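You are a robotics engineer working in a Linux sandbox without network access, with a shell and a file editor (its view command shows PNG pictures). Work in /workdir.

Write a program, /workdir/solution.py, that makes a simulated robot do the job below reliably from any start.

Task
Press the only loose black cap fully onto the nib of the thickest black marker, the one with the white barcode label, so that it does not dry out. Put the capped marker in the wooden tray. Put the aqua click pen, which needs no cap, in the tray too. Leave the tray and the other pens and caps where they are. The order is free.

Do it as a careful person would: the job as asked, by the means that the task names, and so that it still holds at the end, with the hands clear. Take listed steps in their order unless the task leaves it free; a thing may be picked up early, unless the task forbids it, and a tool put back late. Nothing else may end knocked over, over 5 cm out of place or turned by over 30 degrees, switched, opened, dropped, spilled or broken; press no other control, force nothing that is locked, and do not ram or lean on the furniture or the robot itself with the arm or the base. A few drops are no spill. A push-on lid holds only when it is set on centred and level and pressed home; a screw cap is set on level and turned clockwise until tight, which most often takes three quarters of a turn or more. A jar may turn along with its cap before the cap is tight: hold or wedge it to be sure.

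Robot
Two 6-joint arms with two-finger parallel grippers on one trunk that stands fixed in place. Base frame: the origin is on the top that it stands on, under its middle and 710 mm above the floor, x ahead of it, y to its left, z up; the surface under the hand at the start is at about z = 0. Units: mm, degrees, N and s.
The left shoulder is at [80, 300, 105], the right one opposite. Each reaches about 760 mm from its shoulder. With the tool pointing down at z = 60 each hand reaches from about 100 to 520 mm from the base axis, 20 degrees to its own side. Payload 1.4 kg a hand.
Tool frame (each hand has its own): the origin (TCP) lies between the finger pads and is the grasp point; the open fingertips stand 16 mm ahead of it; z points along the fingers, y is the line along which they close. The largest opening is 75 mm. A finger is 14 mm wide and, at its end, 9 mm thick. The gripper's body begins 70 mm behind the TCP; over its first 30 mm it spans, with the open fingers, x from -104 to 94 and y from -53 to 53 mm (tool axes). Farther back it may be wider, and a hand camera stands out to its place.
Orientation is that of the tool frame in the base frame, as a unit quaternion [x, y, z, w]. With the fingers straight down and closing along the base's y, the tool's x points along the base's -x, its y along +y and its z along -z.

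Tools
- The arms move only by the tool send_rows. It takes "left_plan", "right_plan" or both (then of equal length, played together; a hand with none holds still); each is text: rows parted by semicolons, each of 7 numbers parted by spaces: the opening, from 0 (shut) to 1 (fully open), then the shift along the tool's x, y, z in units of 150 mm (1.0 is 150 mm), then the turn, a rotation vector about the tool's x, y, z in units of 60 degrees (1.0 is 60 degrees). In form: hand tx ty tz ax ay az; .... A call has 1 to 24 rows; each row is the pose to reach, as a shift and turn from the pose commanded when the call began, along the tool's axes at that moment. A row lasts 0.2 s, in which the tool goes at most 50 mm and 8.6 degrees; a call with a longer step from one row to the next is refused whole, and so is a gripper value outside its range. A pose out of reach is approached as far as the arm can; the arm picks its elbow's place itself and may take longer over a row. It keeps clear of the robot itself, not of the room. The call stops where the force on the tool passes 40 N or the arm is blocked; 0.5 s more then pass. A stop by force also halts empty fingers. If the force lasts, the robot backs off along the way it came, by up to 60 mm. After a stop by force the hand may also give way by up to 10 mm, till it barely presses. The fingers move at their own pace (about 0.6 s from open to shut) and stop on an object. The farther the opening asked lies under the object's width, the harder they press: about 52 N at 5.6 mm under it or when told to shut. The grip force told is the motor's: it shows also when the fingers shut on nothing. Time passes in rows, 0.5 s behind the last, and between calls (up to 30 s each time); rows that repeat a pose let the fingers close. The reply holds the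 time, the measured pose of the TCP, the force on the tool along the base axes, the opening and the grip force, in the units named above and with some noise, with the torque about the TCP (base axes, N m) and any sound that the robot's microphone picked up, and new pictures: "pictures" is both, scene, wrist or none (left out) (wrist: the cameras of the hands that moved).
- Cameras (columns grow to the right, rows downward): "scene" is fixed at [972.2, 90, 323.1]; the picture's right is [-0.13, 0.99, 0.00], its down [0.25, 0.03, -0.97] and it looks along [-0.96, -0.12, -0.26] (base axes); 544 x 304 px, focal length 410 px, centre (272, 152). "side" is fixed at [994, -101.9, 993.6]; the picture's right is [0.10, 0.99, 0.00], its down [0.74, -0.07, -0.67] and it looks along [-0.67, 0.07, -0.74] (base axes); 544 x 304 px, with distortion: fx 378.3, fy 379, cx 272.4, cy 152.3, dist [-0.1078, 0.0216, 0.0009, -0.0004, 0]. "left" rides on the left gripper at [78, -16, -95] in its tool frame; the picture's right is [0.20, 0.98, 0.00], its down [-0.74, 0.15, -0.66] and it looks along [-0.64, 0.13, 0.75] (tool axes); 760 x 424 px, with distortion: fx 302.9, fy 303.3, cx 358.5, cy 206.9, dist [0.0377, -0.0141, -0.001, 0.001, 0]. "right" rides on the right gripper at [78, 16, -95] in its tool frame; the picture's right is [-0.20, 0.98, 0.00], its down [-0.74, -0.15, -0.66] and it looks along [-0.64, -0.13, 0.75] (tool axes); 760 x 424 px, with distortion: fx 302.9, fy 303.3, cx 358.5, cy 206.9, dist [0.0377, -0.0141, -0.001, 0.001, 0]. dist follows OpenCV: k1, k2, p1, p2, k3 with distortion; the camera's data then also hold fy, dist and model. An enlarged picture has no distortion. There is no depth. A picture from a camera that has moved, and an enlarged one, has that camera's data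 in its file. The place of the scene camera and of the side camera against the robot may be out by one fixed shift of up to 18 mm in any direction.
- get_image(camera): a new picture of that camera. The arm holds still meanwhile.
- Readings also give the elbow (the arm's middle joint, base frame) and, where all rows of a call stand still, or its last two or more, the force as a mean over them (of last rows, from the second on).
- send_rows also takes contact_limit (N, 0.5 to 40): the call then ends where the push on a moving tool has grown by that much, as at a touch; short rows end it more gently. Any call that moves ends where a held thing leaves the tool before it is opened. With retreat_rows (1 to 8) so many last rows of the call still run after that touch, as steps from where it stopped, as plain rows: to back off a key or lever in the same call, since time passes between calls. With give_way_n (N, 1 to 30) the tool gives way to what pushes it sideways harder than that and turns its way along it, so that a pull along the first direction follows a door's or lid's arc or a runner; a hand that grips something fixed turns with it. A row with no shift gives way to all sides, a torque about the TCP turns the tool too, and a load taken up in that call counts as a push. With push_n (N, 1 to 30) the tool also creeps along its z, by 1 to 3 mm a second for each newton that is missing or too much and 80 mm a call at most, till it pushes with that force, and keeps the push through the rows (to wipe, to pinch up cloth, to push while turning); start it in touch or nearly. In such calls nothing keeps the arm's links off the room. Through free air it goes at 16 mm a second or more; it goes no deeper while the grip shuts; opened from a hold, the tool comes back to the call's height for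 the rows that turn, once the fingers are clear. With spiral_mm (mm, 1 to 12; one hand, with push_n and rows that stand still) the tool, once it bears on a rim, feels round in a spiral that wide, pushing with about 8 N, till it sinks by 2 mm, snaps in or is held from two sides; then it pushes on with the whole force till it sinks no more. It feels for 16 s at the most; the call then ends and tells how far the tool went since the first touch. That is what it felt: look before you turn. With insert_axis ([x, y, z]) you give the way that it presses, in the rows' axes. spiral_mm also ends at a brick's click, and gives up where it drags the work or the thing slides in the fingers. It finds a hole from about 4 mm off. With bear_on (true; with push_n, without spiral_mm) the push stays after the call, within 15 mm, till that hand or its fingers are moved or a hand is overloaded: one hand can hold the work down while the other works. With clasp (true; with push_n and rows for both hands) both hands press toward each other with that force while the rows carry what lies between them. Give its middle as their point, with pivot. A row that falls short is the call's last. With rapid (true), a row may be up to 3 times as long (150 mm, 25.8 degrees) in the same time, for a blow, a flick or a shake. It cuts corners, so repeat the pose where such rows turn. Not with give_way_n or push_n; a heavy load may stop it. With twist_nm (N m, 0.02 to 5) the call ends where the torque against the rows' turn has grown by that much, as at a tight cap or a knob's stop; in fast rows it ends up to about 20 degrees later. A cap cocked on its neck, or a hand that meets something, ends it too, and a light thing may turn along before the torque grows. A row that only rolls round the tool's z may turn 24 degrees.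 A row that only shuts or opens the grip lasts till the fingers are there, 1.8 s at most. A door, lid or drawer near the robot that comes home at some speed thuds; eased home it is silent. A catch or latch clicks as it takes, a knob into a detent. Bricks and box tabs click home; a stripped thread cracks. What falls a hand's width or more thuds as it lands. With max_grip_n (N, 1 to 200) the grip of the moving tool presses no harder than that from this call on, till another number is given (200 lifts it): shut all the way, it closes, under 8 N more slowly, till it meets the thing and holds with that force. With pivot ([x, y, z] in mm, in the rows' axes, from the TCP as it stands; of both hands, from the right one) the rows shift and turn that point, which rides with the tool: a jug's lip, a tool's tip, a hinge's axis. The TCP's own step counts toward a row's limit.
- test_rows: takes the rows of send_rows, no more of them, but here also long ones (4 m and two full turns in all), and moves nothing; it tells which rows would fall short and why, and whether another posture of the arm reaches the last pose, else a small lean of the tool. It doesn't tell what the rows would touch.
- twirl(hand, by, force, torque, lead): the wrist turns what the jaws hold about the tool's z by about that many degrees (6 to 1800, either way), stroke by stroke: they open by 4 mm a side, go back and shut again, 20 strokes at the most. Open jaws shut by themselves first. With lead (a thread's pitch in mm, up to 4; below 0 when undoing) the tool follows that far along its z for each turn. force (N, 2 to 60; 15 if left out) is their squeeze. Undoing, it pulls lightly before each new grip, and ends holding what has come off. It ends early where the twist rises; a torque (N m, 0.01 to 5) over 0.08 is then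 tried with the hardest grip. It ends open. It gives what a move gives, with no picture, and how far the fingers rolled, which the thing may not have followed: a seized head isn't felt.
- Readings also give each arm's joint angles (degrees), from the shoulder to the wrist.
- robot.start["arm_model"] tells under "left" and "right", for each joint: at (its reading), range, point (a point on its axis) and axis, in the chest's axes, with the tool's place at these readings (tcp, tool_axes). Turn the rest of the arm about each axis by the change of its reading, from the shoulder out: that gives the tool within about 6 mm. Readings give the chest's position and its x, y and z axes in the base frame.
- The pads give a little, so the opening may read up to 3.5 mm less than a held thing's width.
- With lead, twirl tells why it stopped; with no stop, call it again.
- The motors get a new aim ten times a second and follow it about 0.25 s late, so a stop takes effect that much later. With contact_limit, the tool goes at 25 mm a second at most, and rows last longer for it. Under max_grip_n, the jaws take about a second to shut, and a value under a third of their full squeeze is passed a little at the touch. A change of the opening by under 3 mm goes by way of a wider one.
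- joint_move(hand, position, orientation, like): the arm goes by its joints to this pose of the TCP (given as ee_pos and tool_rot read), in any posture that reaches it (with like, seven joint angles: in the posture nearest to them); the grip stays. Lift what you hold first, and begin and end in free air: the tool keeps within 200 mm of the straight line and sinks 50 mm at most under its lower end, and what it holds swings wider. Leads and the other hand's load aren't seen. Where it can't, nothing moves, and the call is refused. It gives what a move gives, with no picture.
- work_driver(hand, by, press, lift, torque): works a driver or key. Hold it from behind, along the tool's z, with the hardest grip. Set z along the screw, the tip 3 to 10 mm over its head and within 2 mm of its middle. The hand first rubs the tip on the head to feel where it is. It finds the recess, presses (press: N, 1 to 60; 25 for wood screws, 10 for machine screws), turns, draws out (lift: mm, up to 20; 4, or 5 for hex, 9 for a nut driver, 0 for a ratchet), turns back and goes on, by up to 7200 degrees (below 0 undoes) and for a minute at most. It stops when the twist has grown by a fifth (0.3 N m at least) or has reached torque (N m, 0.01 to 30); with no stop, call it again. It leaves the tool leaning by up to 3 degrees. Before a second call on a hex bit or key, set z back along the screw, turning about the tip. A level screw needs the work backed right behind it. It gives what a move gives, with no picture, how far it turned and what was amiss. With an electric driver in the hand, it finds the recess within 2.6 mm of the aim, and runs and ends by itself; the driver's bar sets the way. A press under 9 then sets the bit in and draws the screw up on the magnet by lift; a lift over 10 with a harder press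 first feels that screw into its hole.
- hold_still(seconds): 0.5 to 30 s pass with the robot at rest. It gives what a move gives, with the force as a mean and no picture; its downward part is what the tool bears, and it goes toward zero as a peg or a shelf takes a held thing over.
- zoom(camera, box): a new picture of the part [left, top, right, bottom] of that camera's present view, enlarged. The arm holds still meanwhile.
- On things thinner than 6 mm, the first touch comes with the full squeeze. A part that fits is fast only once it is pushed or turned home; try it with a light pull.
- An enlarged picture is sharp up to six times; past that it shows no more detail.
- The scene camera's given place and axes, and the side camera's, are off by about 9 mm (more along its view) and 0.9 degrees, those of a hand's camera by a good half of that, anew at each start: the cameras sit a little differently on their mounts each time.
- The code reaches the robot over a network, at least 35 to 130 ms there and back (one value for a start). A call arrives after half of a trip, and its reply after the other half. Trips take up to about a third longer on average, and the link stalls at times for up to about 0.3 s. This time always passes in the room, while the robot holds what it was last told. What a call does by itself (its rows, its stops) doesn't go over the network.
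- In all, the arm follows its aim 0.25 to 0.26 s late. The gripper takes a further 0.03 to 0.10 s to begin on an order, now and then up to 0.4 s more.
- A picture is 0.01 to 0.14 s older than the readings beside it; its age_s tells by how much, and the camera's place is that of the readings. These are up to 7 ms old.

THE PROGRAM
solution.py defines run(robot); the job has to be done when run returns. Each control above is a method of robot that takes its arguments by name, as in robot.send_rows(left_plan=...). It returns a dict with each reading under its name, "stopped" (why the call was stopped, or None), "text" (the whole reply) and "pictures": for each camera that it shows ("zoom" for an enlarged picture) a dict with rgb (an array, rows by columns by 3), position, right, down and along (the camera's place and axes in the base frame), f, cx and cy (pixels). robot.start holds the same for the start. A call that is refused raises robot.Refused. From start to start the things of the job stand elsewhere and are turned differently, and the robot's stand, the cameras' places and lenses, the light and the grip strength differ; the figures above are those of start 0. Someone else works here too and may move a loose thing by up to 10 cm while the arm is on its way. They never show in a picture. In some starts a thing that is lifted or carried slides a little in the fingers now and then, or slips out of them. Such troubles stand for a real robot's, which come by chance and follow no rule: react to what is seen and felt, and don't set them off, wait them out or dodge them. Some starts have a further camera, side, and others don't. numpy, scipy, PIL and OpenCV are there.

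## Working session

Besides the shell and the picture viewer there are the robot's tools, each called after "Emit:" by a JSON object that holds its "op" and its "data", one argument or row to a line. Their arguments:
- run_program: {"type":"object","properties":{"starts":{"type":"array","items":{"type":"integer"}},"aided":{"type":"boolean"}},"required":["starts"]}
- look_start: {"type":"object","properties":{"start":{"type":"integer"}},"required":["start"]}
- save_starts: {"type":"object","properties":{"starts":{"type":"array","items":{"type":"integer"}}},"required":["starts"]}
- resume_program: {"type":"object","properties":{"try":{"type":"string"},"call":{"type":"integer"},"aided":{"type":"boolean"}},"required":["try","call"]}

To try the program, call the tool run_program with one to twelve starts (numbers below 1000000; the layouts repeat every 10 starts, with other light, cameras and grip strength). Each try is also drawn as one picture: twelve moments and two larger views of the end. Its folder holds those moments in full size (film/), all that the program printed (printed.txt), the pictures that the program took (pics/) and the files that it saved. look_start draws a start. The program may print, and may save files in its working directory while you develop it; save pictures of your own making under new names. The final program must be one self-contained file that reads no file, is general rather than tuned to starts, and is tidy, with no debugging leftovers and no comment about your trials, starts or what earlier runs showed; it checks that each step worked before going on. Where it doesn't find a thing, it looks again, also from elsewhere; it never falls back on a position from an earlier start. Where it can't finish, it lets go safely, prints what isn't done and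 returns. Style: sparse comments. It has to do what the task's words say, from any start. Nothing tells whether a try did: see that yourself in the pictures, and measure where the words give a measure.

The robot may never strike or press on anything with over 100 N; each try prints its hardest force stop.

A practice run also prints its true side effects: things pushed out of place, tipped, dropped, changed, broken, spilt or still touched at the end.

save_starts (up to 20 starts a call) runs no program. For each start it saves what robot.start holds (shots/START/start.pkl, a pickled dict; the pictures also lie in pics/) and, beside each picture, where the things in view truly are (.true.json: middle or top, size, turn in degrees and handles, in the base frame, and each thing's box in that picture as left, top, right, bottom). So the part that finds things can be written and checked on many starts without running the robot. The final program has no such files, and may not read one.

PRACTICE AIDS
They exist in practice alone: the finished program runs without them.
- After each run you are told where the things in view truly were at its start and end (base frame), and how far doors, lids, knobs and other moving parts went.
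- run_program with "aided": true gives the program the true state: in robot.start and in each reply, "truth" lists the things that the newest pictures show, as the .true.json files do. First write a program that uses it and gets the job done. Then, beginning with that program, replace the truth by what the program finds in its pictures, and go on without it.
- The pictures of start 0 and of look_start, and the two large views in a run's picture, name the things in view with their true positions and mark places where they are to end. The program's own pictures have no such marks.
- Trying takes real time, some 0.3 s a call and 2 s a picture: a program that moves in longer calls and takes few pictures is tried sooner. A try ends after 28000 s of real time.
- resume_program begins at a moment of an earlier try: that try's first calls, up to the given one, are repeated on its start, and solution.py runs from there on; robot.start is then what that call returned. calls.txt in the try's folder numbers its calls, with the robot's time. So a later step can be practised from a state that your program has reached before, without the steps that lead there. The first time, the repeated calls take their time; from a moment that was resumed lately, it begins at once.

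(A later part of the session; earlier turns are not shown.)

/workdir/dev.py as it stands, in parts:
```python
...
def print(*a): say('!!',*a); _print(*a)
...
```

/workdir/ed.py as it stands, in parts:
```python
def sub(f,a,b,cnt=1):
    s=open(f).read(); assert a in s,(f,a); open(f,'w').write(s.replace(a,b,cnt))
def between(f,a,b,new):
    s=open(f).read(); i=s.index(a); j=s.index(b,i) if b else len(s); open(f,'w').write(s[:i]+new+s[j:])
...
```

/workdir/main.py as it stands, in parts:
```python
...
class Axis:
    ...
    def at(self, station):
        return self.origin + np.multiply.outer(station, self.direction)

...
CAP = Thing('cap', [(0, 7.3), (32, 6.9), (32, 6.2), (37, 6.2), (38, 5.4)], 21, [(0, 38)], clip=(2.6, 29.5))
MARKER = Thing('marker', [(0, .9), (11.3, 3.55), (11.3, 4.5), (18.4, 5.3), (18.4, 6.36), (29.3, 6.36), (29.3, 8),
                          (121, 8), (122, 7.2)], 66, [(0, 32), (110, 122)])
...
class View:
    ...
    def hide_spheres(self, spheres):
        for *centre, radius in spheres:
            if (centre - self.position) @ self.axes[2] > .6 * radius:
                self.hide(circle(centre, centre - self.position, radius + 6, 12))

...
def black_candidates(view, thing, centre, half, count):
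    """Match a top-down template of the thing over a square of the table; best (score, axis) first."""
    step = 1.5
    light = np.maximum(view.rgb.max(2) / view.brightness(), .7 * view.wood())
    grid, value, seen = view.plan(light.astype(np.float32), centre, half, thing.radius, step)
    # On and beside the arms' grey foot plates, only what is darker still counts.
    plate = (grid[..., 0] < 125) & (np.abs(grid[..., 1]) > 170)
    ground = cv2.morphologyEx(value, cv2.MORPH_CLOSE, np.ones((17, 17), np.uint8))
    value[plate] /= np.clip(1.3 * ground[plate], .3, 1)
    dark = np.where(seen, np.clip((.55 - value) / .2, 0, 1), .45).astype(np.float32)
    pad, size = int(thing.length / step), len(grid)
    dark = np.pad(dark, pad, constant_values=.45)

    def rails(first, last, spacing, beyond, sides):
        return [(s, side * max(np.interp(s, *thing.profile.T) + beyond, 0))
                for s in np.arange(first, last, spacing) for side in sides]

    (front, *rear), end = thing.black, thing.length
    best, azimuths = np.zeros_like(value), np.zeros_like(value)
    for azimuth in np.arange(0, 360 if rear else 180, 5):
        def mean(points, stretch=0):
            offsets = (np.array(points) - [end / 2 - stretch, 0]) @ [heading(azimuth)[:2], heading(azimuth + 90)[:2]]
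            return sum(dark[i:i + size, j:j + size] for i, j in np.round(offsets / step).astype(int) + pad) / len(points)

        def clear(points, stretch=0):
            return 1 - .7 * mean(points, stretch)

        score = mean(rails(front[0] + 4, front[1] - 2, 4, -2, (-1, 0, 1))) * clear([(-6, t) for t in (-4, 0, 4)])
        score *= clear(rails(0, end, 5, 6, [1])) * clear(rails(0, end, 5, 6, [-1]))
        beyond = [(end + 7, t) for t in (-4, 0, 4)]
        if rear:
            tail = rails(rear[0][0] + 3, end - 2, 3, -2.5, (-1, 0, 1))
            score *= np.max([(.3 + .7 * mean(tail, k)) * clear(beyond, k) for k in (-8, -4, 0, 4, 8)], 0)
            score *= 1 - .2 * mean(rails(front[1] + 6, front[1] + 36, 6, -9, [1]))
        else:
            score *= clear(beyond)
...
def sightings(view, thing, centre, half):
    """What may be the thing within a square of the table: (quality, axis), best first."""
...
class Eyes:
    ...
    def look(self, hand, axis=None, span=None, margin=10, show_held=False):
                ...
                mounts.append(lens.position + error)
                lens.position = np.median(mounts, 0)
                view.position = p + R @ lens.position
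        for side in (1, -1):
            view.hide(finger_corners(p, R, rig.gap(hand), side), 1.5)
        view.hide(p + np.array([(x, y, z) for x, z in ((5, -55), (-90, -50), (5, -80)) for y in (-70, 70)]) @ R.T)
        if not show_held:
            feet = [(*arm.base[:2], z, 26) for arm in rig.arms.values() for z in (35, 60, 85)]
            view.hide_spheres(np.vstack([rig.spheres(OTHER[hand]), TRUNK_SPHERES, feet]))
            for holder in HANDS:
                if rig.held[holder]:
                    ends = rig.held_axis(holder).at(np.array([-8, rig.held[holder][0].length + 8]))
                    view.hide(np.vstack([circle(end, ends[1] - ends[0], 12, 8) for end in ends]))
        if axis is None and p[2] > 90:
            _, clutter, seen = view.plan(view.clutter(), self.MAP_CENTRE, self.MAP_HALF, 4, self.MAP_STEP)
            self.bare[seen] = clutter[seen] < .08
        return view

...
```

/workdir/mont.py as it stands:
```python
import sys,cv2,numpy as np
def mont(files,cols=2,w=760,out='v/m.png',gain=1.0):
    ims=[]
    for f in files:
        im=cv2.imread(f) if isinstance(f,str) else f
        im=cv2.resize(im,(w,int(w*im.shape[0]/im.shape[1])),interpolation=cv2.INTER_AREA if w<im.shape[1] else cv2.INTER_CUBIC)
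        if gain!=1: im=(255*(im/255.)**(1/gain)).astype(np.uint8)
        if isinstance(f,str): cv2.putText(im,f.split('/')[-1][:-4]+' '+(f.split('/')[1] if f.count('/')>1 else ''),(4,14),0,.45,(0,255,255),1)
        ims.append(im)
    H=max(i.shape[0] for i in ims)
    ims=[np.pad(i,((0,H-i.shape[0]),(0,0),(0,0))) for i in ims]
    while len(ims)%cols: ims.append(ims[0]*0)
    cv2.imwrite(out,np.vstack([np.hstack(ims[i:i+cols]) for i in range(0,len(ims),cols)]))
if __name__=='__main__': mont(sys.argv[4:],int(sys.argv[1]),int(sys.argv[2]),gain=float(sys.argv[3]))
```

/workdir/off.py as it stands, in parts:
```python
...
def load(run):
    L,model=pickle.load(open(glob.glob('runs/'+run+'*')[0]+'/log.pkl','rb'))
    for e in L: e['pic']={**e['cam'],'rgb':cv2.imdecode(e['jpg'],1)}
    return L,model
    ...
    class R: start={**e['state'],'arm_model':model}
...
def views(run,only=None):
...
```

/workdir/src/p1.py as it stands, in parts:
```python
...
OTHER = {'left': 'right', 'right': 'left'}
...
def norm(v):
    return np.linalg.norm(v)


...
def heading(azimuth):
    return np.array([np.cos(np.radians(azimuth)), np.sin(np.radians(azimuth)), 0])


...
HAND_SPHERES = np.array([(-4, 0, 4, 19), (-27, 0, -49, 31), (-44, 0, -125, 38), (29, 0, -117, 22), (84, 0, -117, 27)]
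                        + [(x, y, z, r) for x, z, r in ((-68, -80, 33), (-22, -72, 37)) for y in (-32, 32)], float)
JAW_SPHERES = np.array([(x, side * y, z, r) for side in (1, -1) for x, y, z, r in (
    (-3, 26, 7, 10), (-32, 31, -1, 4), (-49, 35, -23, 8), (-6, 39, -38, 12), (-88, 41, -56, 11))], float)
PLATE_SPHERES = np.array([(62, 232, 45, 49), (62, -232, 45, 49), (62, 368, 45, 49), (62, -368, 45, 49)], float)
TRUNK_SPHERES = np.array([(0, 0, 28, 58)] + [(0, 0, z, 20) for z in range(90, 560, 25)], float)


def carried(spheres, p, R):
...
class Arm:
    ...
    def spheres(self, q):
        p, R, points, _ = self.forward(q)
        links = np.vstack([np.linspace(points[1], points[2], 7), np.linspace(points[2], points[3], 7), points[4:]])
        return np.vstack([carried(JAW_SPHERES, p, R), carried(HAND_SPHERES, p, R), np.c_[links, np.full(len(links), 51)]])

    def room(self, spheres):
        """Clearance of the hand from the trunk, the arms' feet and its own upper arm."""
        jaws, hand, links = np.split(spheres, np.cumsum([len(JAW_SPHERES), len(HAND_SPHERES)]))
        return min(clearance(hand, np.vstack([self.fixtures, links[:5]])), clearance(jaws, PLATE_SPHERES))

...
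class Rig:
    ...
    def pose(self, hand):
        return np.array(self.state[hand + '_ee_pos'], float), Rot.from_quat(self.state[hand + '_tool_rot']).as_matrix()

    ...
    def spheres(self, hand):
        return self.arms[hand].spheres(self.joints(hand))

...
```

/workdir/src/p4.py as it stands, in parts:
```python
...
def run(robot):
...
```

```bash
cd /workdir && cat src/p4.py
```

```text
# ---------------------------------------------------------------- the job

# A grasp is a hand and the direction, in its tool frame, in which the thing's stations grow.
EASY_GRASPS = [(hand, pitched(sign, pitch)) for pitch in (0, 12, -15) for hand in HANDS for sign in (1, -1)]
FAR_GRASPS = [(hand, pitched(sign, pitch)) for pitch in (24, 34) for hand in HANDS for sign in (1, -1)]
STEEP_GRASPS = [(hand, pitched(sign, 41)) for hand in HANDS for sign in (1, -1)]
CAP_GRASPS = [('right', pitched(-1, pitch)) for pitch in (-15, -8, -22, 0)]
NIB_GRASPS = [('left', pitched(1, pitch)) for pitch in (12, 22, 0)]
ASIDE = (0, 60, -60, 120, -120, 160, -160)
ROLLS = (0, 10, -10, 20, -20, 30, -30)
CAP_LEAN = 45
MIDDLE = np.array([270, -20, 0.0])
SURE = {CAP: .8, MARKER: .7, CAPPED: .7, PEN: .8, TRAY: .8}


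def hold_of(thing, direction, station=None):
    """Where a thing that rests on the table comes to lie in a hand whose fingertips touch the table."""
    height = thing.length / 2 if abs(direction[2]) > .9 else thing.radius
    return Axis.through(np.array([0, 0, 16.5 - height]), direction, station or thing.grip)


def flat_distance(a, b):
    return norm((a - b)[:2])


def lies_in(tray, thing, axis):
    ends = axis.at(np.array([.1, .9]) * thing.length) - tray.at(TRAY.grip)
    inner = np.array([TRAY.length, TRAY_WIDTH]) / 2 - TRAY_WALL + 3
    return (np.abs(ends @ triad(level(tray.direction), UP)[:, [0, 2]]) < inner).all()


class Job:
    def __init__(self, robot):
        self.rig = Rig(robot)
        self.eyes = Eyes(self.rig)
        self.seen = self.rig.last_seen
        self.surveyed = self.capped = False
        self.failed_couplings = 0
        self.missed_at = []
        self.stowed = set()

    # ------------------------------------------------------------ looking

    def park(self, hand):
        self.rig.opening[hand] = 1.0
        self.rig.travel(hand, *parking_pose(hand), room=15)

    def viewpoint(self, spot, distance, hands, wish, first_roll):
        """A (hand, position, rotation) from which the camera has the spot in view, or else comes nearest to that."""
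        arms = self.rig.arms
        for _ in range(25):
            options = [(*wish, 0)] if wish and wish[0] in hands else []
            for pitch, aside, hand, roll in product((0, 14), ASIDE, hands, (first_roll, 0, 40, -40, 80, -80, 105, -105)):
                options.append((hand, aligned(pitched(1, pitch), turn(UP, roll) @ level(arms[hand].base - spot)), aside))
            for hand, R, aside in options:
                p = spot - R @ [-22, aside, distance]
                if p[0] > 80 and arms[hand].ease(p, R) > 10:
                    return hand, p, R
            spot = spot + 30 * level([300, 170 * SIDE[hands[0]] + .1, 0] - spot)
        raise Setback('no place to look from')

    def overlook(self, spot, distance, hands=HANDS, wish=None, first_roll=0):
        """Bring a free hand's camera over a spot; wish is a (hand, rotation) to try first. Returns the hand."""
        rig = self.rig
        hands = sorted((hand for hand in hands if not rig.held[hand]), key=lambda hand: norm(rig.arms[hand].base - spot))
        if not hands:
            raise Setback('no hand is free to look')
        hand, p, R = self.viewpoint(at_height(spot, 8), distance, hands, wish, first_roll)
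        rig.opening[hand] = 1.0
        rig.travel(hand, p, R)
        return hand

    def survey(self):
        """Calibrate the cameras, map the table and note where each thing seems to lie."""
        rig, best = self.rig, {}
        for hand in HANDS:
            rig.rise(hand, 148)
        for hand in HANDS:
            self.park(hand)
        for hand in HANDS:
            for k, (x, y) in enumerate([(330, 130), (170, 170), (200, 20), (330, 260), (400, 60), (260, 100)]):
                if k > 2 and len(self.eyes.mounts[hand]) > 2:
                    break
                spot = np.array([x, y * SIDE[hand], 0.0])
                self.overlook(spot, 142, [hand])
                view = self.eyes.look(hand)
                for thing in (CAP, MARKER, PEN, TRAY):
                    if best.get(thing, 0) < .9:
                        for quality, axis in sightings(view, thing, spot, 240)[:1]:
                            if quality > best.get(thing, .45):
                                best[thing], self.seen[thing] = quality, axis
            self.park(hand)
        self.surveyed = True

    def examine(self, thing, axis, grasps):
        """Look closely at a lead, following it if it has moved. Returns the thing's axis, or None."""
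        doubts = 0
        for _ in range(6):
            spot = axis.at(thing.length / 2)
            grasp = None if doubts or thing is TRAY else next(self.ways_to_take(thing, axis, grasps), None)
            wish = grasp and (grasp[0], aligned(grasp[1].direction, axis.settled(0).direction, grasp[2]))
            if wish and angle(wish[1][:, 2], -UP) > 18:
                wish = None
            hand = self.overlook(spot, 142 if thing is TRAY else 105, wish=wish, first_roll=-40 * doubts)
            view = self.eyes.look(hand)
            found = sightings(view, thing, spot, 135)
            if not found or found[0][0] < .4:
                return None
            quality, axis = found[0]
            if flat_distance(axis.at(thing.length / 2), spot) > 40:
                continue
            if thing.black:
                quality, axis = best_match(self.eyes.look(hand, axis, (0, thing.length), 20), thing, axis, 8, True)
                if axis.upright():
                    quality, axis = match(view, thing, axis, 2)
            if quality > SURE[thing]:
                self.seen[thing] = axis = axis.settled(thing.grip)
                return axis
            doubts += 1
            if doubts > 1 or quality < .35:
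                break
        return None

    def find(self, thing, grasps=()):
        """Search the table, beginning where the thing was last seen."""
        origin, tried = MIDDLE, []
        if thing in self.seen:
            origin = self.seen[thing].at(thing.grip)
            axis = self.examine(thing, self.seen[thing], grasps)
            if axis:
                return axis
        unseen = np.array([(x, y, 8.0) for x in range(80, 561, 40) for y in range(-400, 401, 40)])
        reach = np.min([np.linalg.norm(unseen - arm.base, axis=1) for arm in self.rig.arms.values()], 0)
        unseen = np.array(sorted(unseen[(reach > 45) & (reach < 560)], key=lambda spot: flat_distance(spot, origin)))
        while len(unseen):
            spot = unseen[0]
            view = self.eyes.look(self.overlook(spot, 142))
            unseen = unseen[1:][~view.covers(unseen[1:], 25)]
            for quality, lead in sightings(view, thing, spot, 240)[:2]:
                place = lead.at(thing.length / 2)
                if quality > .45 and (quality > .85 or all(flat_distance(place, other) > 40 for other in tried)):
                    tried.append(place)
                    axis = self.examine(thing, lead, grasps)
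                    if axis:
                        return axis
        raise NotFound(thing)

    # ------------------------------------------------------------ picking up and putting down

    def reaches(self, hand, hold, axis, station, roll=0, margin=10):
        """Whether the hand can come down to bring a held axis onto the given one."""
        arm = self.rig.arms[hand]
        p, R = pose_for(hold, axis.settled(station), station, roll)
        return arm.ease(p, R) > margin and arm.ease(at_height(p, CARRY_HEIGHT), R) > margin / 3

    def ways_to_take(self, thing, axis, wanted):
        """Yields (hand, hold, roll): the wanted grasps first, then the easy ones of a free hand, and so on."""
        spare = sorted(EASY_GRASPS + FAR_GRASPS, key=lambda grasp: bool(self.rig.held[grasp[0]]))
        middle, ends = [thing.grip], [s for s in (36, thing.length - 30, 24, thing.length - 16) if 15 < s < thing.length - 15]
        tiers = [(wanted, middle, [0], 10), (wanted, middle, [0], 5), (spare, middle, [0], 10),
                 (spare, middle + ends, ROLLS[:3], 10), (spare + STEEP_GRASPS, middle + ends, ROLLS, 10),
                 (spare + STEEP_GRASPS, middle + ends, ROLLS, 4)]
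        if axis.upright():
            tiers = [([(hand, -UP * np.sign(axis.direction[2])) for hand in HANDS], middle, (0, 40, -40, 80, -80), 10)]
        for grasps, stations, rolls, margin in tiers:
            for roll, station, (hand, direction) in product(rolls, stations, grasps):
                hold = hold_of(thing, direction, station)
                if self.reaches(hand, hold, axis, thing.grip, roll, margin):
                    yield hand, hold, roll

    def look_down(self, hand, thing, axis, reach):
        """The thing's axis seen from just above it, or None if it is no longer there."""
        if thing.black:
            view = self.eyes.look(hand, None if axis.upright() else axis, (0, thing.length), reach + 8)
            quality, seen = match(view, thing, axis, reach)
            return seen.settled(thing.grip) if quality > .55 else None
        for quality, seen in sightings(self.eyes.look(hand), thing, axis.at(thing.grip), 80):
            if quality > .7 and flat_distance(seen.at(thing.grip), axis.at(thing.grip)) < 40:
                return seen if seen.direction @ axis.direction > 0 else seen.flipped(thing.length)
        return None

    def pick(self, thing, hand, hold, roll):
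        """Take the thing from where it was last seen; returns whether it is held."""
        rig, axis = self.rig, self.seen[thing]
        overhang = max(*hold.at(np.array([0, thing.length]))[:, 0] - 46, 0)
        for step, rise in enumerate((36, 20, 20, 20, 20)):
            p, R = pose_for(hold, axis, thing.grip, roll)
            p = p + rise * UP + overhang * level(R[:, 0])
            rig.opening[hand] = (2 * thing.radius + (20 if step else 36)) / FULL_OPENING
            (rig.glide if step else rig.travel)(hand, p, R)
            before, axis = axis, self.look_down(hand, thing, axis, 12 if step else 24)
            if axis is None:
                rig.rise(hand, CARRY_HEIGHT)
                return False
            self.seen[thing] = axis
            if step and flat_distance(axis.at(thing.grip), before.at(thing.grip)) < 4:
                break
        p, R = pose_for(hold, axis, thing.grip, roll)
        rig.glide(hand, p + 12 * UP, R, step=8)
        if flat_distance(rig.pose(hand)[0], p) < 7 and rig.touch_down(hand, p[2]) < (8 if thing.black else 16):
            rig.grip(hand, 0)
            if -5 < rig.gap(hand) - 2 * thing.radius < (3.5 if thing is CAP else 1.2):
                rig.held[hand] = thing, hold
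                self.eyes.mark(thing, axis, bare=True)
                rig.rise(hand, CARRY_HEIGHT)
                return True
            rig.grip(hand, 2 * thing.radius + 20)
        rig.rise(hand, CARRY_HEIGHT)
        return False

    def lower(self, hand, p):
        rig = self.rig
        rig.glide(hand, p + 22 * UP, step=12)
        return rig.touch_down(hand, p[2])

    def let_go(self, hand):
        rig = self.rig
        self.eyes.mark(rig.held[hand][0], rig.held_axis(hand), bare=False)
        rig.forget_hold(hand)
        rig.grip(hand, rig.gap(hand) + 13)
        rig.rise(hand, CARRY_HEIGHT)

    def lay_aside(self, hand, grasps=()):
        """Lay the held thing on bare table, where one of the given grasps can take it."""
        rig = self.rig
        thing, hold = rig.held[hand]
        if hold.upright():
            # Set down leaning, it settles on its side.
            hold = hold_of(thing, pitched(-np.sign(hold.direction[2]), 34))
            rig.held[hand] = thing, hold
        azimuths = range(0, 360, 20)
        stations = np.linspace(0, thing.length, 7) - thing.grip
        ranked = self.eyes.roomiest([np.outer(stations, heading(azimuth)) for azimuth in azimuths], rig.pose(hand)[0])
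        for k, spot in ranked[:3000:3]:
            axis = Axis.through(at_height(spot, thing.radius), heading(azimuths[k]), thing.grip)
            if self.reaches(hand, hold, axis, thing.grip, margin=16) and (not grasps or any(
                    self.reaches(taker, hold_of(thing, direction), axis, thing.grip, margin=26) for taker, direction in grasps[:2])):
                p, R = pose_for(hold, axis, thing.grip)
                rig.travel(hand, at_height(p, CARRY_HEIGHT), R)
                self.lower(hand, p)
                return self.let_go(hand)
        raise Setback(f'no bare place for the {thing.name}')

    def fetch(self, thing, wanted):
        """Get the thing into one of the wanted grasps, if need be by way of a better place. Returns the hand."""
        for _ in range(9):
            axis = self.find(thing, wanted)
            misses = sum(flat_distance(place, axis.at(thing.grip)) < 30 for place in self.missed_at)
            ways = list(islice(self.ways_to_take(thing, axis, wanted), misses + 1))
            if not ways:
                raise Setback(f'the {thing.name} lies out of reach')
            hand, hold, roll = ways[misses % len(ways)]
            if self.rig.held[hand]:
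                self.lay_aside(hand)
            self.missed_at.append(axis.at(thing.grip))
            if self.pick(thing, hand, hold, roll):
                self.missed_at.clear()
                if roll == 0 and any(hand == taker and np.allclose(hold.origin, hold_of(thing, way).origin) for taker, way in wanted):
                    return hand
                self.lay_aside(hand, wanted)
        raise Setback(f'the {thing.name} could not be picked up')

    # ------------------------------------------------------------ capping

    def capping_line(self, attempt):
        """A level line from the cap's mouth along the marker, over bare table as the right camera sees it.

        The hands lean to either side of it; also returns the left one's lean.
        """
        rig = self.rig
        line = Axis(np.array([0, 0, CARRY_HEIGHT]), heading((160, 150, 170)[attempt % 3]))
        cap_hold, marker_hold = rig.held['right'][1], rig.held['left'][1]
        p, R = pose_for(cap_hold, line.flipped(0), 0, CAP_LEAN)
        for lean in range(CAP_LEAN, 70, 4):
            left = carried(HAND_SPHERES[1:], *pose_for(marker_hold, line, 0, lean))
            if clearance(left, carried(HAND_SPHERES[1:], p, R)) > 38:
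                break
        camera = p + R @ self.eyes.lens['right'].position
        watched = line.at(np.linspace(-15, 45, 5))
        backdrop = camera + (watched - camera) * camera[2] / (camera[2] - line.origin[2])
        for _, spot in self.eyes.roomiest([np.vstack([backdrop, line.at(np.linspace(-35, 90, 6))])], MIDDLE):
            there = line.moved(spot)
            if rig.arms['right'].ease(p + spot, R) > 22 and all(
                    rig.arms['left'].ease(*pose_for(marker_hold, there, depth, lean)) > 22 for depth in (-15, SHOULDER)):
                return there, lean
        raise Setback('no place to put the cap on')

    def put_cap_on(self, attempt):
        rig = self.rig
        for _ in range(2):
            for hand, thing, grasps in (('left', MARKER, NIB_GRASPS), ('right', CAP, CAP_GRASPS)):
                if not rig.held[hand]:
                    self.fetch(thing, grasps)
        if not (rig.held['left'] and rig.held['right']):
            raise Setback('marker and cap could not both be picked up')
        line, lean = self.capping_line(attempt)
        coupling = Coupling(rig, self.eyes)
        p, R = pose_for(rig.held['left'][1], line, 6, lean)
        aside = p + 80 * level(np.cross(line.direction, UP)) + 30 * line.direction
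        rig.travel('left', aside, R)
        rig.travel('right', *pose_for(rig.held['right'][1], line.flipped(0), 0, CAP_LEAN), room=15)
        if not coupling.see_cap(self.eyes.look('right', coupling.cap(), (0, 25), 20, show_held=True), 12):
            self.lay_aside('right', CAP_GRASPS)
            raise Setback('the cap is not held well')
        rig.glide('right', *pose_for(rig.held['right'][1], line.flipped(0), 0, CAP_LEAN))
        try:
            rig.glide('left', p + 40 * np.cross(line.direction, rig.pose('right')[1][:, 1]), R, step=12)
            coupling.line_up()
            coupling.seat()
            coupling.press(must_snap=self.failed_couplings < 3)
        except Setback:
            coupling.draw_back(20)
            rig.glide('left', aside, R, step=12)
            self.failed_couplings += 1
            if self.failed_couplings % 2 == 0:
                self.empty_hands()
            raise
        self.capped = True
        hold = rig.held['left'][1]
        rig.held = {'left': (CAPPED, Axis.through(hold.at(SHOULDER), hold.direction, CAP.length)), 'right': None}
        rig.grip('right', 42)
        p, R = rig.pose('right')
        rig.glide('right', p - 55 * R[:, 2], step=10)
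        self.park('right')

    # ------------------------------------------------------------ the tray

    def berths(self, thing, tray, lane):
        """The two ways round that the thing can lie along the tray."""
        middle = at_height(tray.at(TRAY.grip), tray.at(TRAY.grip)[2] - TRAY.radius + 4 + thing.radius) + lane
        return [Axis.through(middle, sign * level(tray.direction), thing.length / 2) for sign in (1, -1)]

    def berth_for(self, hand, hold, thing, tray, lane, rolls, margin):
        for roll in rolls:
            for berth in self.berths(thing, tray, lane):
                if self.reaches(hand, hold, berth, thing.grip, roll, margin):
                    return berth, roll
        return None

    def lane(self, thing, tray):
        """Offset from the tray's middle line, away from what already lies in it."""
        across = np.cross(UP, level(tray.direction))
        for other in self.stowed - {thing}:
            return across * np.copysign(21, across @ (tray.at(TRAY.grip) - self.seen[other].at(other.grip)))
        return across * np.copysign(15, across @ (MIDDLE - tray.at(TRAY.grip)))

    def stow(self, thing):
        rig = self.rig
        tray = self.find(TRAY)
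        lane = self.lane(thing, tray)
        for choice, rolls, margin in ((EASY_GRASPS, [0], 14), (EASY_GRASPS + FAR_GRASPS, [0], 8), (FAR_GRASPS, ROLLS, 4)):
            grasps = [(hand, direction) for hand, direction in choice
                      if self.berth_for(hand, hold_of(thing, direction), thing, tray, lane, rolls, margin)]
            if grasps:
                break
        else:
            raise Setback('the tray is out of reach')
        hand = next((hand for hand in HANDS if rig.held[hand]), None)
        if hand and not self.berth_for(hand, rig.held[hand][1], thing, tray, lane, rolls, margin):
            self.lay_aside(hand, grasps)
            hand = None
        if not hand and lies_in(tray, thing, self.find(thing, grasps)):
            return
        hand = hand or self.fetch(thing, grasps)
        hold, low = rig.held[hand][1], False
        for _ in range(7):
            berth = self.berth_for(hand, hold, thing, tray, lane, ROLLS, 2)
            if berth is None:
                raise Setback('the tray has moved out of reach')
            p, R = pose_for(hold, berth[0], thing.grip, berth[1])
            if low:
                rig.glide(hand, at_height(p, rig.pose(hand)[0][2]), R, step=15)
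                rig.glide(hand, p + 32 * UP, step=15)
            else:
                # Shifted towards the camera's side, so that one end of the tray shows.
                above = [at_height(p, CARRY_HEIGHT + 6) + shift * level(R[:, 0]) for shift in (60, 40, 0)]
                rig.travel(hand, next((p for p in above if rig.arms[hand].ease(p, R) > 5), above[-1]), R)
            found = sightings(self.eyes.look(hand), TRAY, tray.at(TRAY.grip), 120)
            if not found or found[0][0] < .6:
                rig.rise(hand, CARRY_HEIGHT)
                raise Setback('the tray is not where it was')
            moved = flat_distance(found[0][1].at(TRAY.grip), tray.at(TRAY.grip))
            turned = 90 - abs(90 - angle(found[0][1].direction, tray.direction))
            tray = found[0][1] if found[0][1].direction @ tray.direction > 0 else found[0][1].flipped(TRAY.length)
            across = np.cross(UP, level(tray.direction))
            self.seen[TRAY], lane = tray, across * np.copysign(norm(lane), across @ lane)
            still = moved < 14 and turned < 8
            if low and still:
                berth = self.berth_for(hand, hold, thing, tray, lane, [berth[1]], 0) or berth
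                p = pose_for(hold, berth[0], thing.grip, berth[1])[0]
                rig.glide(hand, p + 32 * UP)
                if self.lower(hand, p) < 13:
                    return self.let_go(hand)
                still = False
            low = still
        raise Setback(f'the {thing.name} could not be laid in the tray')

    def check_tray(self, things):
        """Note which of the things are seen lying wholly inside the tray."""
        self.stowed = set()
        tray = self.find(TRAY)
        middle, across = tray.at(TRAY.grip), np.cross(UP, level(tray.direction))
        hand = min(HANDS, key=lambda hand: norm(self.rig.arms[hand].base - middle))
        across *= np.copysign(1, across @ (self.rig.arms[hand].base - middle))
        for roll in (0, 60, -60):
            wish = hand, aligned(pitched(1, 0), turn(UP, roll) @ across)
            view = self.eyes.look(self.overlook(middle, 125, [hand], wish, roll))
            for (_, tray), thing in product(sightings(view, TRAY, middle, 60), things - self.stowed):
                for quality, axis in sightings(view, thing, middle, 75)[:1]:
                    if thing.black and quality < SURE[thing]:
                        quality, axis = best_match(self.eyes.look(hand, axis, (0, thing.length), 20), thing, axis, 8)
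                    if quality > SURE[thing] - .08 and lies_in(tray, thing, axis):
                        self.stowed.add(thing)
                        self.seen[thing] = axis.settled(thing.grip)
            if self.stowed == things:
                break

    # ------------------------------------------------------------ the whole

    def work(self, attempt):
        if not self.surveyed:
            self.survey()
        if not self.capped:
            self.put_cap_on(attempt)
        wanted = [CAPPED, PEN]
        for thing in sorted(wanted, key=lambda thing: not any(held and held[0] is thing for held in self.rig.held.values())):
            if thing not in self.stowed:
                self.stow(thing)
                self.check_tray(self.stowed | {thing})
        if self.stowed != set(wanted):
            raise Setback('not both things are seen in the tray')

    def empty_hands(self):
        for hand in HANDS:
            if self.rig.held[hand]:
                self.lay_aside(hand)

    def recover(self, setback):
        rig = self.rig
        for hand in HANDS:
            if not rig.held[hand] and rig.gap(hand) < 15:
                rig.grip(hand, 40)
            rig.rise(hand, CARRY_HEIGHT)
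        if isinstance(setback, NotFound):
            self.empty_hands()
            if setback.thing is CAPPED:
                self.find(MARKER)
                self.capped = False

    def finish(self):
        """Put down what is still held and take the hands away."""
        for _ in range(4):
            try:
                self.empty_hands()
                for hand in HANDS:
                    self.park(hand)
                return
            except (Setback, self.rig.robot.Refused) as setback:
                print('Setback:', setback)


def run(robot):
    job, setback = Job(robot), None
    for attempt in range(14):
        try:
            if setback:
                job.recover(setback)
            job.work(attempt)
            break
        except (Setback, robot.Refused) as error:
            setback = error
            print('Setback:', error)
    job.finish()
    undone = ['the marker is not capped'] * (not job.capped)
    undone += [f'the {thing.name} is not in the tray' for thing in (CAPPED, PEN) if thing not in job.stowed]
    print('Not done: ' + '; '.join(undone) if undone else 'Done: the capped marker and the aqua pen lie in the tray.')
```

```bash
cd /workdir && cat dev.py && cat bench3.py && cat off.py && cat t34.py && cat sm.sh tr.sh build.sh && ls
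```

```text
import pickle,os,time,traceback,functools
np.set_printoptions(precision=1,suppress=True,linewidth=180)
LOG=[]; STACK=[]; RIG=[]; LINES=[]; NCALL=[0]
_print=print
def say(*a):
    t=RIG[0].state['t'] if RIG else 0
    LINES.append('%5.0f c%-3d p%-3d '%(t,NCALL[0],len(LOG))+' '*len(STACK)+' '.join(map(str,a)))
def print(*a): say('!!',*a); _print(*a)
def fmt(x):
    if isinstance(x,Thing): return x.name
    if isinstance(x,Axis): return 'Ax(%s az%.0f el%.0f)'%(x.origin.round().astype(int),np.degrees(np.arctan2(x.direction[1],x.direction[0])),np.degrees(np.arcsin(x.direction[2])))
    if isinstance(x,float): return '%.2f'%x
    if isinstance(x,np.ndarray): return str(x.round(2))
    if isinstance(x,(list,tuple,set)): return '['+' '.join(map(fmt,x))+']' if len(x)<4 else '..'
    if isinstance(x,View): return ''
    return str(x)
def trace(owner,name,enter=False,post=None):
    f=getattr(owner,name) if owner else globals()[name]
    @functools.wraps(f)
    def g(*a,**k):
        args=' '.join(fmt(x) for x in (a[1:] if owner else a))
        if enter: say('>',name,args)
        STACK.append(name)
        try: r=f(*a,**k)
        finally: STACK.pop()
        if post: 
            m=post(a,r)
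            if m: say(name,m)
        elif not enter or r is not None: say(name,'' if enter else args,'->',fmt(r))
        return r
    if owner: setattr(owner,name,g)
    else: globals()[name]=g
_picture=Rig.picture
def picture(self,hand,box=None):
    p=_picture(self,hand,box); NCALL[0]+=1
    st={k:v for k,v in self.state.items() if k not in('pictures','arm_model','text')}
    LOG.append(dict(hand=hand,box=box,state=st,cam={k:v for k,v in p.items() if k!='rgb'},jpg=cv2.imencode('.png',np.asarray(p['rgb']))[1],tag='/'.join(STACK),held={h:v and (v[0].name,v[1].origin,v[1].direction) for h,v in self.held.items()}))
    return p
Rig.picture=picture
_note=Rig.note
def note(self,reply):
    NCALL[0]+=1
    if not RIG: RIG.append(self)
    if NCALL[0]>560: raise RuntimeError('call budget of the trial')
    ex=[l[:150] for l in reply['text'].split('\n') if l and not any(l.startswith(k) for k in('t:','left_','right_','chest','left joints','right joints')) and 'by as much as was asked' not in l]
    if ex: say('TEXT',ex)
    _note(self,reply)
Rig.note=note
if 'Job' in globals():
    for n in('survey','find','pick','lay_aside','put_cap_on','stow','recover','finish'): trace(Job,n,True)
    trace(Job,'examine',post=lambda a,r:a[1].name+' '+fmt(r)); trace(Job,'look_down',post=lambda a,r:fmt(r)); trace(Job,'capping_line')
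    trace(Job,'check_tray',True,post=lambda a,r:fmt(a[0].stowed))
    trace(None,'sightings',post=lambda a,r:a[1].name+' '+fmt(r[:1]))
    trace(None,'match',post=lambda a,r:'' if 'sightings' in STACK else fmt(r))
    trace(Rig,'touch_down',post=lambda a,r:'%.1f z=%.1f F=%s'%(r,a[0].pose(a[1])[0][2],a[0].state[a[1]+'_wrist_force']))
    trace(Rig,'glide',post=lambda a,r:'touch_down' in STACK and '%s z=%.1f F=%s'%(r,a[0].pose(a[1])[0][2],a[0].state[a[1]+'_wrist_force']))
    trace(Rig,'grip',post=lambda a,r:'%s %.0f gap %.1f f %.0f'%(a[1],a[2],a[0].gap(a[1]),a[0].state[a[1]+'_grip_force']))
    trace(Coupling,'see_cap',post=lambda a,r:'%s %s'%(r,fmt(a[0].rig.held['right'][1])))
    def cp(c):
        R=c.rig.pose('right')[1]; m=c.marker(); cap=c.cap(); d=c.depth(); o=m.at(max(d,8))-cap.origin; o-=cap.direction*(o@cap.direction)
        return 'depth %.1f off %s ang %.1f'%(d,R.T@o,angle(m.direction,-cap.direction))
    trace(Coupling,'see_nib',post=lambda a,r:'%s %s'%(r,cp(a[0])))
    def dr(a,r):
        c=a[0]; S=c.rig.state
        if os.path.exists('/workdir/PICS'): c.eyes.look('right',c.cap(),(-45,14),14,show_held=True)
        return 'to %.0f F%.1f: %s Fm %.1f %.1f gaps %.1f %.1f'%(*a[1][-1][:2],cp(c),np.dot(S['left_wrist_force'],c.line.direction),np.dot(S['right_wrist_force'],c.line.direction),S['left_finger_gap'],S['right_finger_gap'])
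    trace(Coupling,'drive',post=dr)
_run=run
def run(robot):
    if 'arm_model' not in robot.start: robot.start['arm_model']=pickle.load(open('/workdir/shots/2/start.pkl','rb'))['arm_model']
    try: _run(robot)
    except Exception: say(traceback.format_exc()); raise
    finally:
        pickle.dump((LOG,robot.start['arm_model']),open('log.pkl','wb')); open('trace.txt','w').write('\n'.join(LINES)+'\n')
from off import *
from multiprocessing import Pool
# full views in which the marker's true place is known
CASES=[('017_start33',(92,258,90),None),('026_start43',(85,252,87),16),('027_start63',(65,134,116),0),('026_start41',(180,219,90),0),('018_start31',(180,219,90),0),('018_start30',(180,169,90),0),('026_start53',(130,169,90),0),('018_start39',(104,129,93),12)]
def one(c):
    run,(x,y,az),first=c; L,_=load(run); true=Axis.through(np.array([x,y,8.]),heading(az),61)
    last=next((i for i,e in enumerate(L) if i>=(first or 0) and 'pick' in e['tag']),len(L))
    ks=[i+1 for i,e in enumerate(L) if e['box'] is None and (first or 0)-1<=i<min(last,(first or 0)+70)]
    V=views(run,only=ks); out=[]
    for k in ks:
        v=V[k-1]; uv=v.project(true.at(np.linspace(0,122,9))); h,w=v.grey.shape
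        n=((uv>0)&(uv<[w,h])).all(1).sum()
        if n<3 or v.sees(uv).sum()<2 or flat_distance(v.position,true.at(61))>1.6*v.position[2]: continue
        f=sightings(v,MARKER,true.at(61)+[30,-20,0],160)
        hit=[(i,q) for i,(q,a) in enumerate(f) if flat_distance(a.at(61),true.at(61))<45 and a.direction@true.direction>.9]
        out.append('%d%s:%d:%s'%(k,v.hand[0],v.sees(uv).sum(),'%.2f#%d'%hit[0][::-1] if hit else '-'))
    return run[-2:]+' '+' '.join(out)
with Pool(2) as p: print('\n'.join(p.map(one,CASES,1)))
import sys,pickle,glob,time,re
ns={}
exec(''.join(open('src/'+f).read() for f in sorted(__import__('os').listdir('src')) if f.endswith('.py')),globals())
from mont import mont
np.set_printoptions(precision=1,suppress=True,linewidth=200)
def load(run):
    L,model=pickle.load(open(glob.glob('runs/'+run+'*')[0]+'/log.pkl','rb'))
    for e in L: e['pic']={**e['cam'],'rgb':cv2.imdecode(e['jpg'],1)}
    return L,model
def rig_of(e,model):
    class R: start={**e['state'],'arm_model':model}
    return Rig(R)
def bgr(v,g=.8): return (255*np.clip(v.rgb[...,::-1]/255,0,1)**g).astype(np.uint8).copy()
def shade(im,v): im[v.valid==0]=im[v.valid==0]//2+np.uint8([60,0,0]); return im
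def line(im,v,ax,L,col=(0,255,0)):
    a,b=np.round(v.project(ax.at(np.array([0,L])))).astype(int); cv2.line(im,tuple(a),tuple(b),col,1); cv2.circle(im,tuple(a),3,col,1)
THINGS={t.name:t for t in (CAP,MARKER,CAPPED,PEN,TRAY)}
def views(run,only=None):
    L,model=load(run); out=[]; rig=rig_of(L[0],model); eyes=Eyes(rig)
    for i,e in enumerate(L):
        if only is not None and i+1 not in only and not (e['box'] is None and len(eyes.mounts[e['hand']])<5 and e['state'][e['hand']+'_finger_gap']>70): out.append(None); continue
        rig=rig_of(e,model); eyes.rig=rig
        rig.held={h:v and (THINGS[v[0]],Axis(v[1],v[2])) for h,v in e.get('held',dict.fromkeys(HANDS)).items()}
        rig.picture=lambda *a,e=e: e['pic']; eyes.box=lambda *a:None
        show='see_' in e['tag'] or (e['tag'].split('/')[-1] in('put_cap_on','drive') and e['box'] is not None)
        v=eyes.look(e['hand'],None if e['box'] is None else Axis(UP,UP),None,show_held=show)
        v.e=e; v.rig=rig; v.hand=e['hand']; v.eyes=eyes; out.append(v)
    return out
def ax(x,y,z,az,el=0): return Axis(np.array([x,y,z],float),heading(az)*np.cos(np.radians(el))+UP*np.sin(np.radians(el)))
def fa(x): return 'Ax(%s az%.0f el%.0f)'%(x.origin.round().astype(int),np.degrees(np.arctan2(x.direction[1],x.direction[0])),np.degrees(np.arcsin(x.direction[2])))
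def draw(im,v,thing,axis,col=(0,255,0)):
    for u in outline(v,thing,axis)[2]: cv2.circle(im,tuple(np.round(u).astype(int)),1,col,-1)
def label(im,t): cv2.putText(im,str(t),(8,28),0,.9,(0,255,255),2); return im
from off import *
ims=[]
for run,(x,y,az),ks in eval(sys.argv[1]):
    V=views(run,only=ks); true=Axis.through(np.array([x,y,8.]),heading(az),61)
    for k in ks:
        v=V[k-1]; im=shade(bgr(v,.6),v); c=v.project(true.at(61)).astype(int)
        for s in (0,122): cv2.circle(im,tuple(v.project(true.at(s)).astype(int)),2,(0,255,0),-1)
        im=np.pad(im,((100,100),(130,130),(0,0)))[c[1]:c[1]+200,c[0]:c[0]+260] if 0<=c[0]<760 and 0<=c[1]<424 else cv2.resize(im,(260,200))
        ims.append(label(cv2.resize(im,(390,300)),'%s %d%s'%(run[-2:],k,v.hand[0])))
mont(ims,4,390)
#!/bin/sh
for d in runs/$1*; do echo "${d##*t}: $(grep -E 'look_down None|pick  -> False|!! [^D]|meet the|examine.*None|heard: (thud|pop)|> pick' $d/trace.txt | sed -E 's/^ *([0-9]+) c[0-9]+ +p[0-9]+ +//; s/examine //; s/> pick ([a-z]+) ?[a-z]* (l|r)(eft|ight).*/\1:\2/; s/TEXT.*meet the (.{6}).*/MEET/; s/pick  -> False/MISS/; s/look_down None/gone/; s/Setback: //; s/ +/ /g' | tr '\n' ';' | cut -c1-${W:-400})"; done
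#!/bin/sh
# tr.sh run grep-pattern [first last]
grep -v -E ' (sightings|match) ' runs/$1*/trace.txt | grep -E "${2:-.}" | cut -c1-${W:-150} | sed -n "${3:-1},${4:-60}p"
cd /workdir; cat src/p?.py > main.py; cat main.py dev.py > solution.py; python3 -c "import solution"; wc -l main.py
__pycache__
bench.py
bench2.py
bench3.py
build.sh
cmp.py
collect.py
dev.py
e1.py
e2.py
e3.py
e4.py
e5.py
e6.py
e7.py
e8.py
e9.py
ed.py
endv.py
exp.py
hint.py
kin.py
lib.py
lm.py
main.py
mont.py
o1.txt
o2.txt
off.py
pics
pv.py
runs
s1.py
s2.py
s3.py
s4.py
s5.py
s6.py
s7.py
s8.py
s9.py
shots
sm.sh
solution.py
src
start0
t1.py
t10.py
t11.py
t12.py
t13.py
t14.py
t15.py
t16.py
t17.py
t18.py
t19.py
t2.py
t20.py
t21.py
t22.py
t23.py
t24.py
t25.py
t26.py
t27.py
t28.py
t29.py
t3.py
t30.py
t31.py
t32.py
t33.py
t34.py
t4.py
t5.py
t6.py
t7.py
t8.py
t9.py
tr.sh
v
vis.py
```

```bash
cd /workdir && python3 bench3.py > b3_before.txt; cat b3_before.txt; python3 - <<'E'
from ed import *
sub(p3,"""            view.hide_spheres(np.vstack([rig.spheres(OTHER[hand]), TRUNK_SPHERES, feet]))
""","""            upper_arm = rig.spheres(hand)[LINKS:LINKS + 5] - [0, 0, 0, 19]
            view.hide_spheres(np.vstack([rig.spheres(OTHER[hand]), upper_arm, TRUNK_SPHERES, feet]))
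""")
sub(p1,"""for z in range(90, 560, 25)], float)
""","""for z in range(90, 560, 25)], float)
LINKS = len(JAW_SPHERES) + len(HAND_SPHERES)
""")
sub(p1,"np.split(spheres, np.cumsum([len(JAW_SPHERES), len(HAND_SPHERES)]))","np.split(spheres, [len(JAW_SPHERES), LINKS])")
sub(p2,"""    dark = np.where(seen, np.clip((.55 - value) / .2, 0, 1), .45).astype(np.float32)
    pad, size = int(thing.length / step), len(grid)
    dark = np.pad(dark, pad, constant_values=.45)
""","""    pad, size = int(thing.length / step), len(grid)
    dark, seen = np.pad(np.clip((.55 - value) / .2, 0, 1), pad), np.pad(seen, pad)
    # What is not seen gets the benefit of the doubt.
    may_be_dark, may_be_light = np.where(seen, dark, np.float32(.55)), np.where(seen, 1 - .7 * dark, np.float32(.88))
""")
between(p2,"        def mean(points, stretch=0):","        score = mean(rails(front","""        def mean(points, stretch=0, image=may_be_dark):
            offsets = (np.array(points) - [end / 2 - stretch, 0]) @ [heading(azimuth)[:2], heading(azimuth + 90)[:2]]
            return sum(image[i:i + size, j:j + size] for i, j in np.round(offsets / step).astype(int) + pad) / len(points)

        def clear(points, stretch=0):
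            return mean(points, stretch, may_be_light)

""")
E
cat ed.py; sh build.sh; python3 bench3.py
```

```text
33 23l:4:- 36r:9:- 43r:9:- 44l:7:- 49l:5:- 55l:7:- 57l:5:-
43 16l:7:- 25r:7:- 26r:8:- 27l:5:- 33r:8:- 35l:7:- 36r:8:- 37l:5:- 38l:4:- 66l:7:- 79r:7:- 80r:8:- 85l:4:- 86r:8:-
63 2l:6:- 7r:9:- 18r:9:- 27r:9:- 29l:9:0.98#0 31r:8:0.64#0 32l:9:0.98#0
41 2l:9:- 10l:3:- 12r:9:0.55#0 13l:9:0.87#0
31 2l:9:- 7l:8:- 9l:5:- 10l:6:- 12l:9:0.86#0 13l:9:0.87#0
30 2l:9:0.95#0 8l:9:0.98#0
53 2l:9:0.96#0 8r:9:- 9l:9:0.96#0
39 13r:7:0.94#0 14r:9:0.93#0
def sub(f,a,b,cnt=1):
    s=open(f).read(); assert a in s,(f,a); open(f,'w').write(s.replace(a,b,cnt))
def between(f,a,b,new):
    s=open(f).read(); i=s.index(a); j=s.index(b,i) if b else len(s); open(f,'w').write(s[:i]+new+s[j:])
p1,p2,p3,p4=['src/p%d.py'%i for i in (1,2,3,4)]
1523 main.py
33 23l:4:- 36r:9:- 43r:9:- 44l:7:- 49l:5:- 55l:7:- 57l:5:0.56#0
43 16l:7:0.61#0 25r:7:- 26r:8:- 27l:5:- 33r:8:- 35l:7:- 36r:8:0.54#0 37l:5:- 38l:4:- 66l:7:0.59#0 79r:7:- 80r:8:- 85l:4:- 86r:8:-
63 2l:6:- 7r:9:- 18r:9:- 27r:9:- 29l:9:0.98#0 31r:8:0.64#0 32l:9:0.98#0
41 2l:9:0.71#0 10l:3:0.84#0 12r:9:- 13l:9:0.87#0
31 2l:8:0.77#0 7l:8:0.97#0 9l:5:0.99#0 10l:6:0.99#0 12l:9:0.86#0 13l:9:0.87#0
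30 2l:9:0.95#0 8l:9:0.98#0
53 2l:9:0.96#0 8r:9:- 9l:9:0.96#0
39 13r:7:0.94#0 14r:9:0.93#0
```

```bash
cd /workdir && cat bench2.py cmp.py; ls runs | tr '\n' ' '
```

```text
from off import *
import off,sys
from multiprocessing import Pool
def cases(run):
    tr=open(glob.glob('runs/'+run+'*')[0]+'/trace.txt').read().split('\n')
    out=[]; thing=None; last=None
    for l in tr:
        m=re.search(r'> (?:find|pick) (capped marker|marker|cap|aqua pen|tray)',l)
        if m: thing=m.group(1)
        m=re.search(r'p(\d+) +(examine (?:capped marker|marker)|look_down) (?:Ax\(\[ *(-?\d+) +(-?\d+) +(-?\d+)\] az(-?\d+)|None)',l)
        if m and thing in('marker','capped marker'):
            k=int(m.group(1))
            if m.group(3): cur=ax(*map(int,m.groups()[2:]))
            else: cur=None
            if m.group(2)=='look_down' and last is not None: out.append((k,thing,last,16))
            elif cur is not None: out.append((k,thing,cur.moved(np.array([2,-2,4.])),8))
            if cur is not None: last=cur
    return out
def work(run):
    C=cases(run)[:14]; V=views(run,only=[c[0] for c in C]); res=[]
    for k,t,g,reach in C:
        q,a=match(V[k-1],THINGS[t],g,reach); res.append((run,k,t,q,a.at(66),np.degrees(np.arcsin(a.direction[2]))))
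    return res
if __name__=='__main__':
    runs=[r.split('/')[1] for r in sorted(glob.glob('runs/012*')+glob.glob('runs/015*'))]
    R=sum(Pool(8).map(work,runs),[])
    pickle.dump(R,open(sys.argv[1],'wb'))
import pickle,sys,numpy as np
np.set_printoptions(precision=1,suppress=True)
A,B=[pickle.load(open(f,'rb')) for f in sys.argv[1:3]]
print(len(A),np.percentile([a[3] for a in A],[5,10,25,50,75]).tolist(),np.percentile([a[3] for a in B],[5,10,25,50,75]).tolist())
for a,b in zip(A,B):
    if abs(a[3]-b[3])>.06 or b[3]<.7 or np.linalg.norm(a[4]-b[4])>3: print(a[0][-7:],a[1],a[2][:6],'%.2f %.2f'%(a[3],b[3]),a[4],b[4],'%.0f %.0f'%(a[5],b[5]))
002_start0 003_start2 004_start2 005_start2 006_start2 007_start2 008_start2 009_start2 010_start1 010_start3 010_start4 010_start5 010_start6 010_start8 011_start5 012_start10 012_start11 012_start12 012_start13 012_start14 012_start16 012_start17 012_start18 012_start19 013_start0 014_start19 015_start20 015_start21 015_start22 015_start23 015_start24 015_start25 015_start26 015_start27 015_start28 015_start29 016_start23 016_start24 016_start27 016_start33 017_start33 018_start30 018_start31 018_start32 018_start34 018_start35 018_start36 018_start37 018_start38 018_start39 018_start40 019_start33 020_start33 021_start33 022_start33 023_start33 024_start33 025_start33 026_start41 026_start43 026_start53 026_start63 027_start63 
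```

```bash
cd /workdir && cat > bench4.py <<'E'
from off import *
from multiprocessing import Pool
SH={1:(0,50),3:(-50,0),4:(0,-50)}
def one(run):
    L,_=load(run); ks=[i+1 for i,e in enumerate(L) if e['tag'].startswith('survey')]
    V=views(run,only=ks); sh=np.array(SH.get(int(run[-1]),(0,0))); out=[]
    for thing,xy in ((MARKER,(180,169)),(CAP,(201,-61))):
        best=(.45,None); n=0; bad=[]
        for k in ks:
            v=V[k-1]; p,R=v.rig.pose(v.hand); spot=p+R@[-22,0,142]
            if best[0]>=.9: break
            for q,a in sightings(v,thing,spot,240)[:1]:
                d=np.linalg.norm(a.at(thing.length/2)[:2]-xy-sh)
                if d>40 and q>.45: bad.append('%.2f@%s'%(q,a.at(thing.length/2)[:2].round().astype(int)))
                if q>best[0]: best=q,d
        out.append('%s %.2f d%s %s'%(thing.name[:3],best[0],best[1] and int(best[1]),' '.join(bad)))
    return run[-2:]+' '+' | '.join(out)
runs=[r.split('/')[1] for r in sorted(glob.glob('runs/018*')+glob.glob('runs/026*'))]
with Pool(2) as p: print('\n'.join(p.map(one,runs,1)))
E
time python3 bench4.py
```

```text
30 mar 0.95 d5 0.51@[364 281] | cap 1.00 d10 0.80@[355 378] 0.55@[382 275] 0.74@[266 115]
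31 mar 0.77 d33 0.46@[168  34] 0.54@[231  23] 0.59@[226 126] | cap 0.97 d35 
32 mar 0.95 d38  | cap 0.94 d15 
34 mar 0.99 d19 0.48@[348 242] | cap 1.00 d5 0.78@[348 334] 0.83@[270 107] 0.66@[187  80]
35 mar 0.93 d6  | cap 0.90 d3 0.67@[336 285]
36 mar 0.93 d28 0.47@[361 290] | cap 0.99 d7 0.54@[193 -15] 0.57@[371 274] 0.78@[270 119] 0.51@[ 431 -402]
37 mar 0.96 d20  | cap 0.91 d40 0.54@[371 285] 0.91@[192 -21]
38 mar 0.91 d20 0.46@[358 229] | cap 0.99 d7 0.77@[353 364] 0.70@[299 226] 0.66@[322  -4] 0.53@[251 103]
39 mar 0.93 d17 0.48@[359 235] | cap 0.99 d4 0.63@[418 272] 0.76@[312 223] 0.45@[240  87]
40 mar 0.94 d6  | cap 0.99 d8 0.79@[357 376]
41 mar 0.71 d31 0.51@[200  63] 0.51@[182 -14] 0.63@[241 134] | cap 0.93 d37 0.52@[388 346]
43 mar 0.95 d9  | cap 0.92 d24 0.66@[272 137] 0.52@[126 118] 0.57@[292 363] 0.64@[284  66]
53 mar 0.95 d9  | cap 0.92 d24 0.66@[274 137] 0.65@[247 240] 0.67@[290 130] 0.61@[284  70] 0.69@[  57 -127]
63 mar 0.95 d10  | cap 0.92 d17 0.64@[275 136] 0.48@[261 276]
real	2m33.850s
user	4m55.079s
sys	0m2.724s
```

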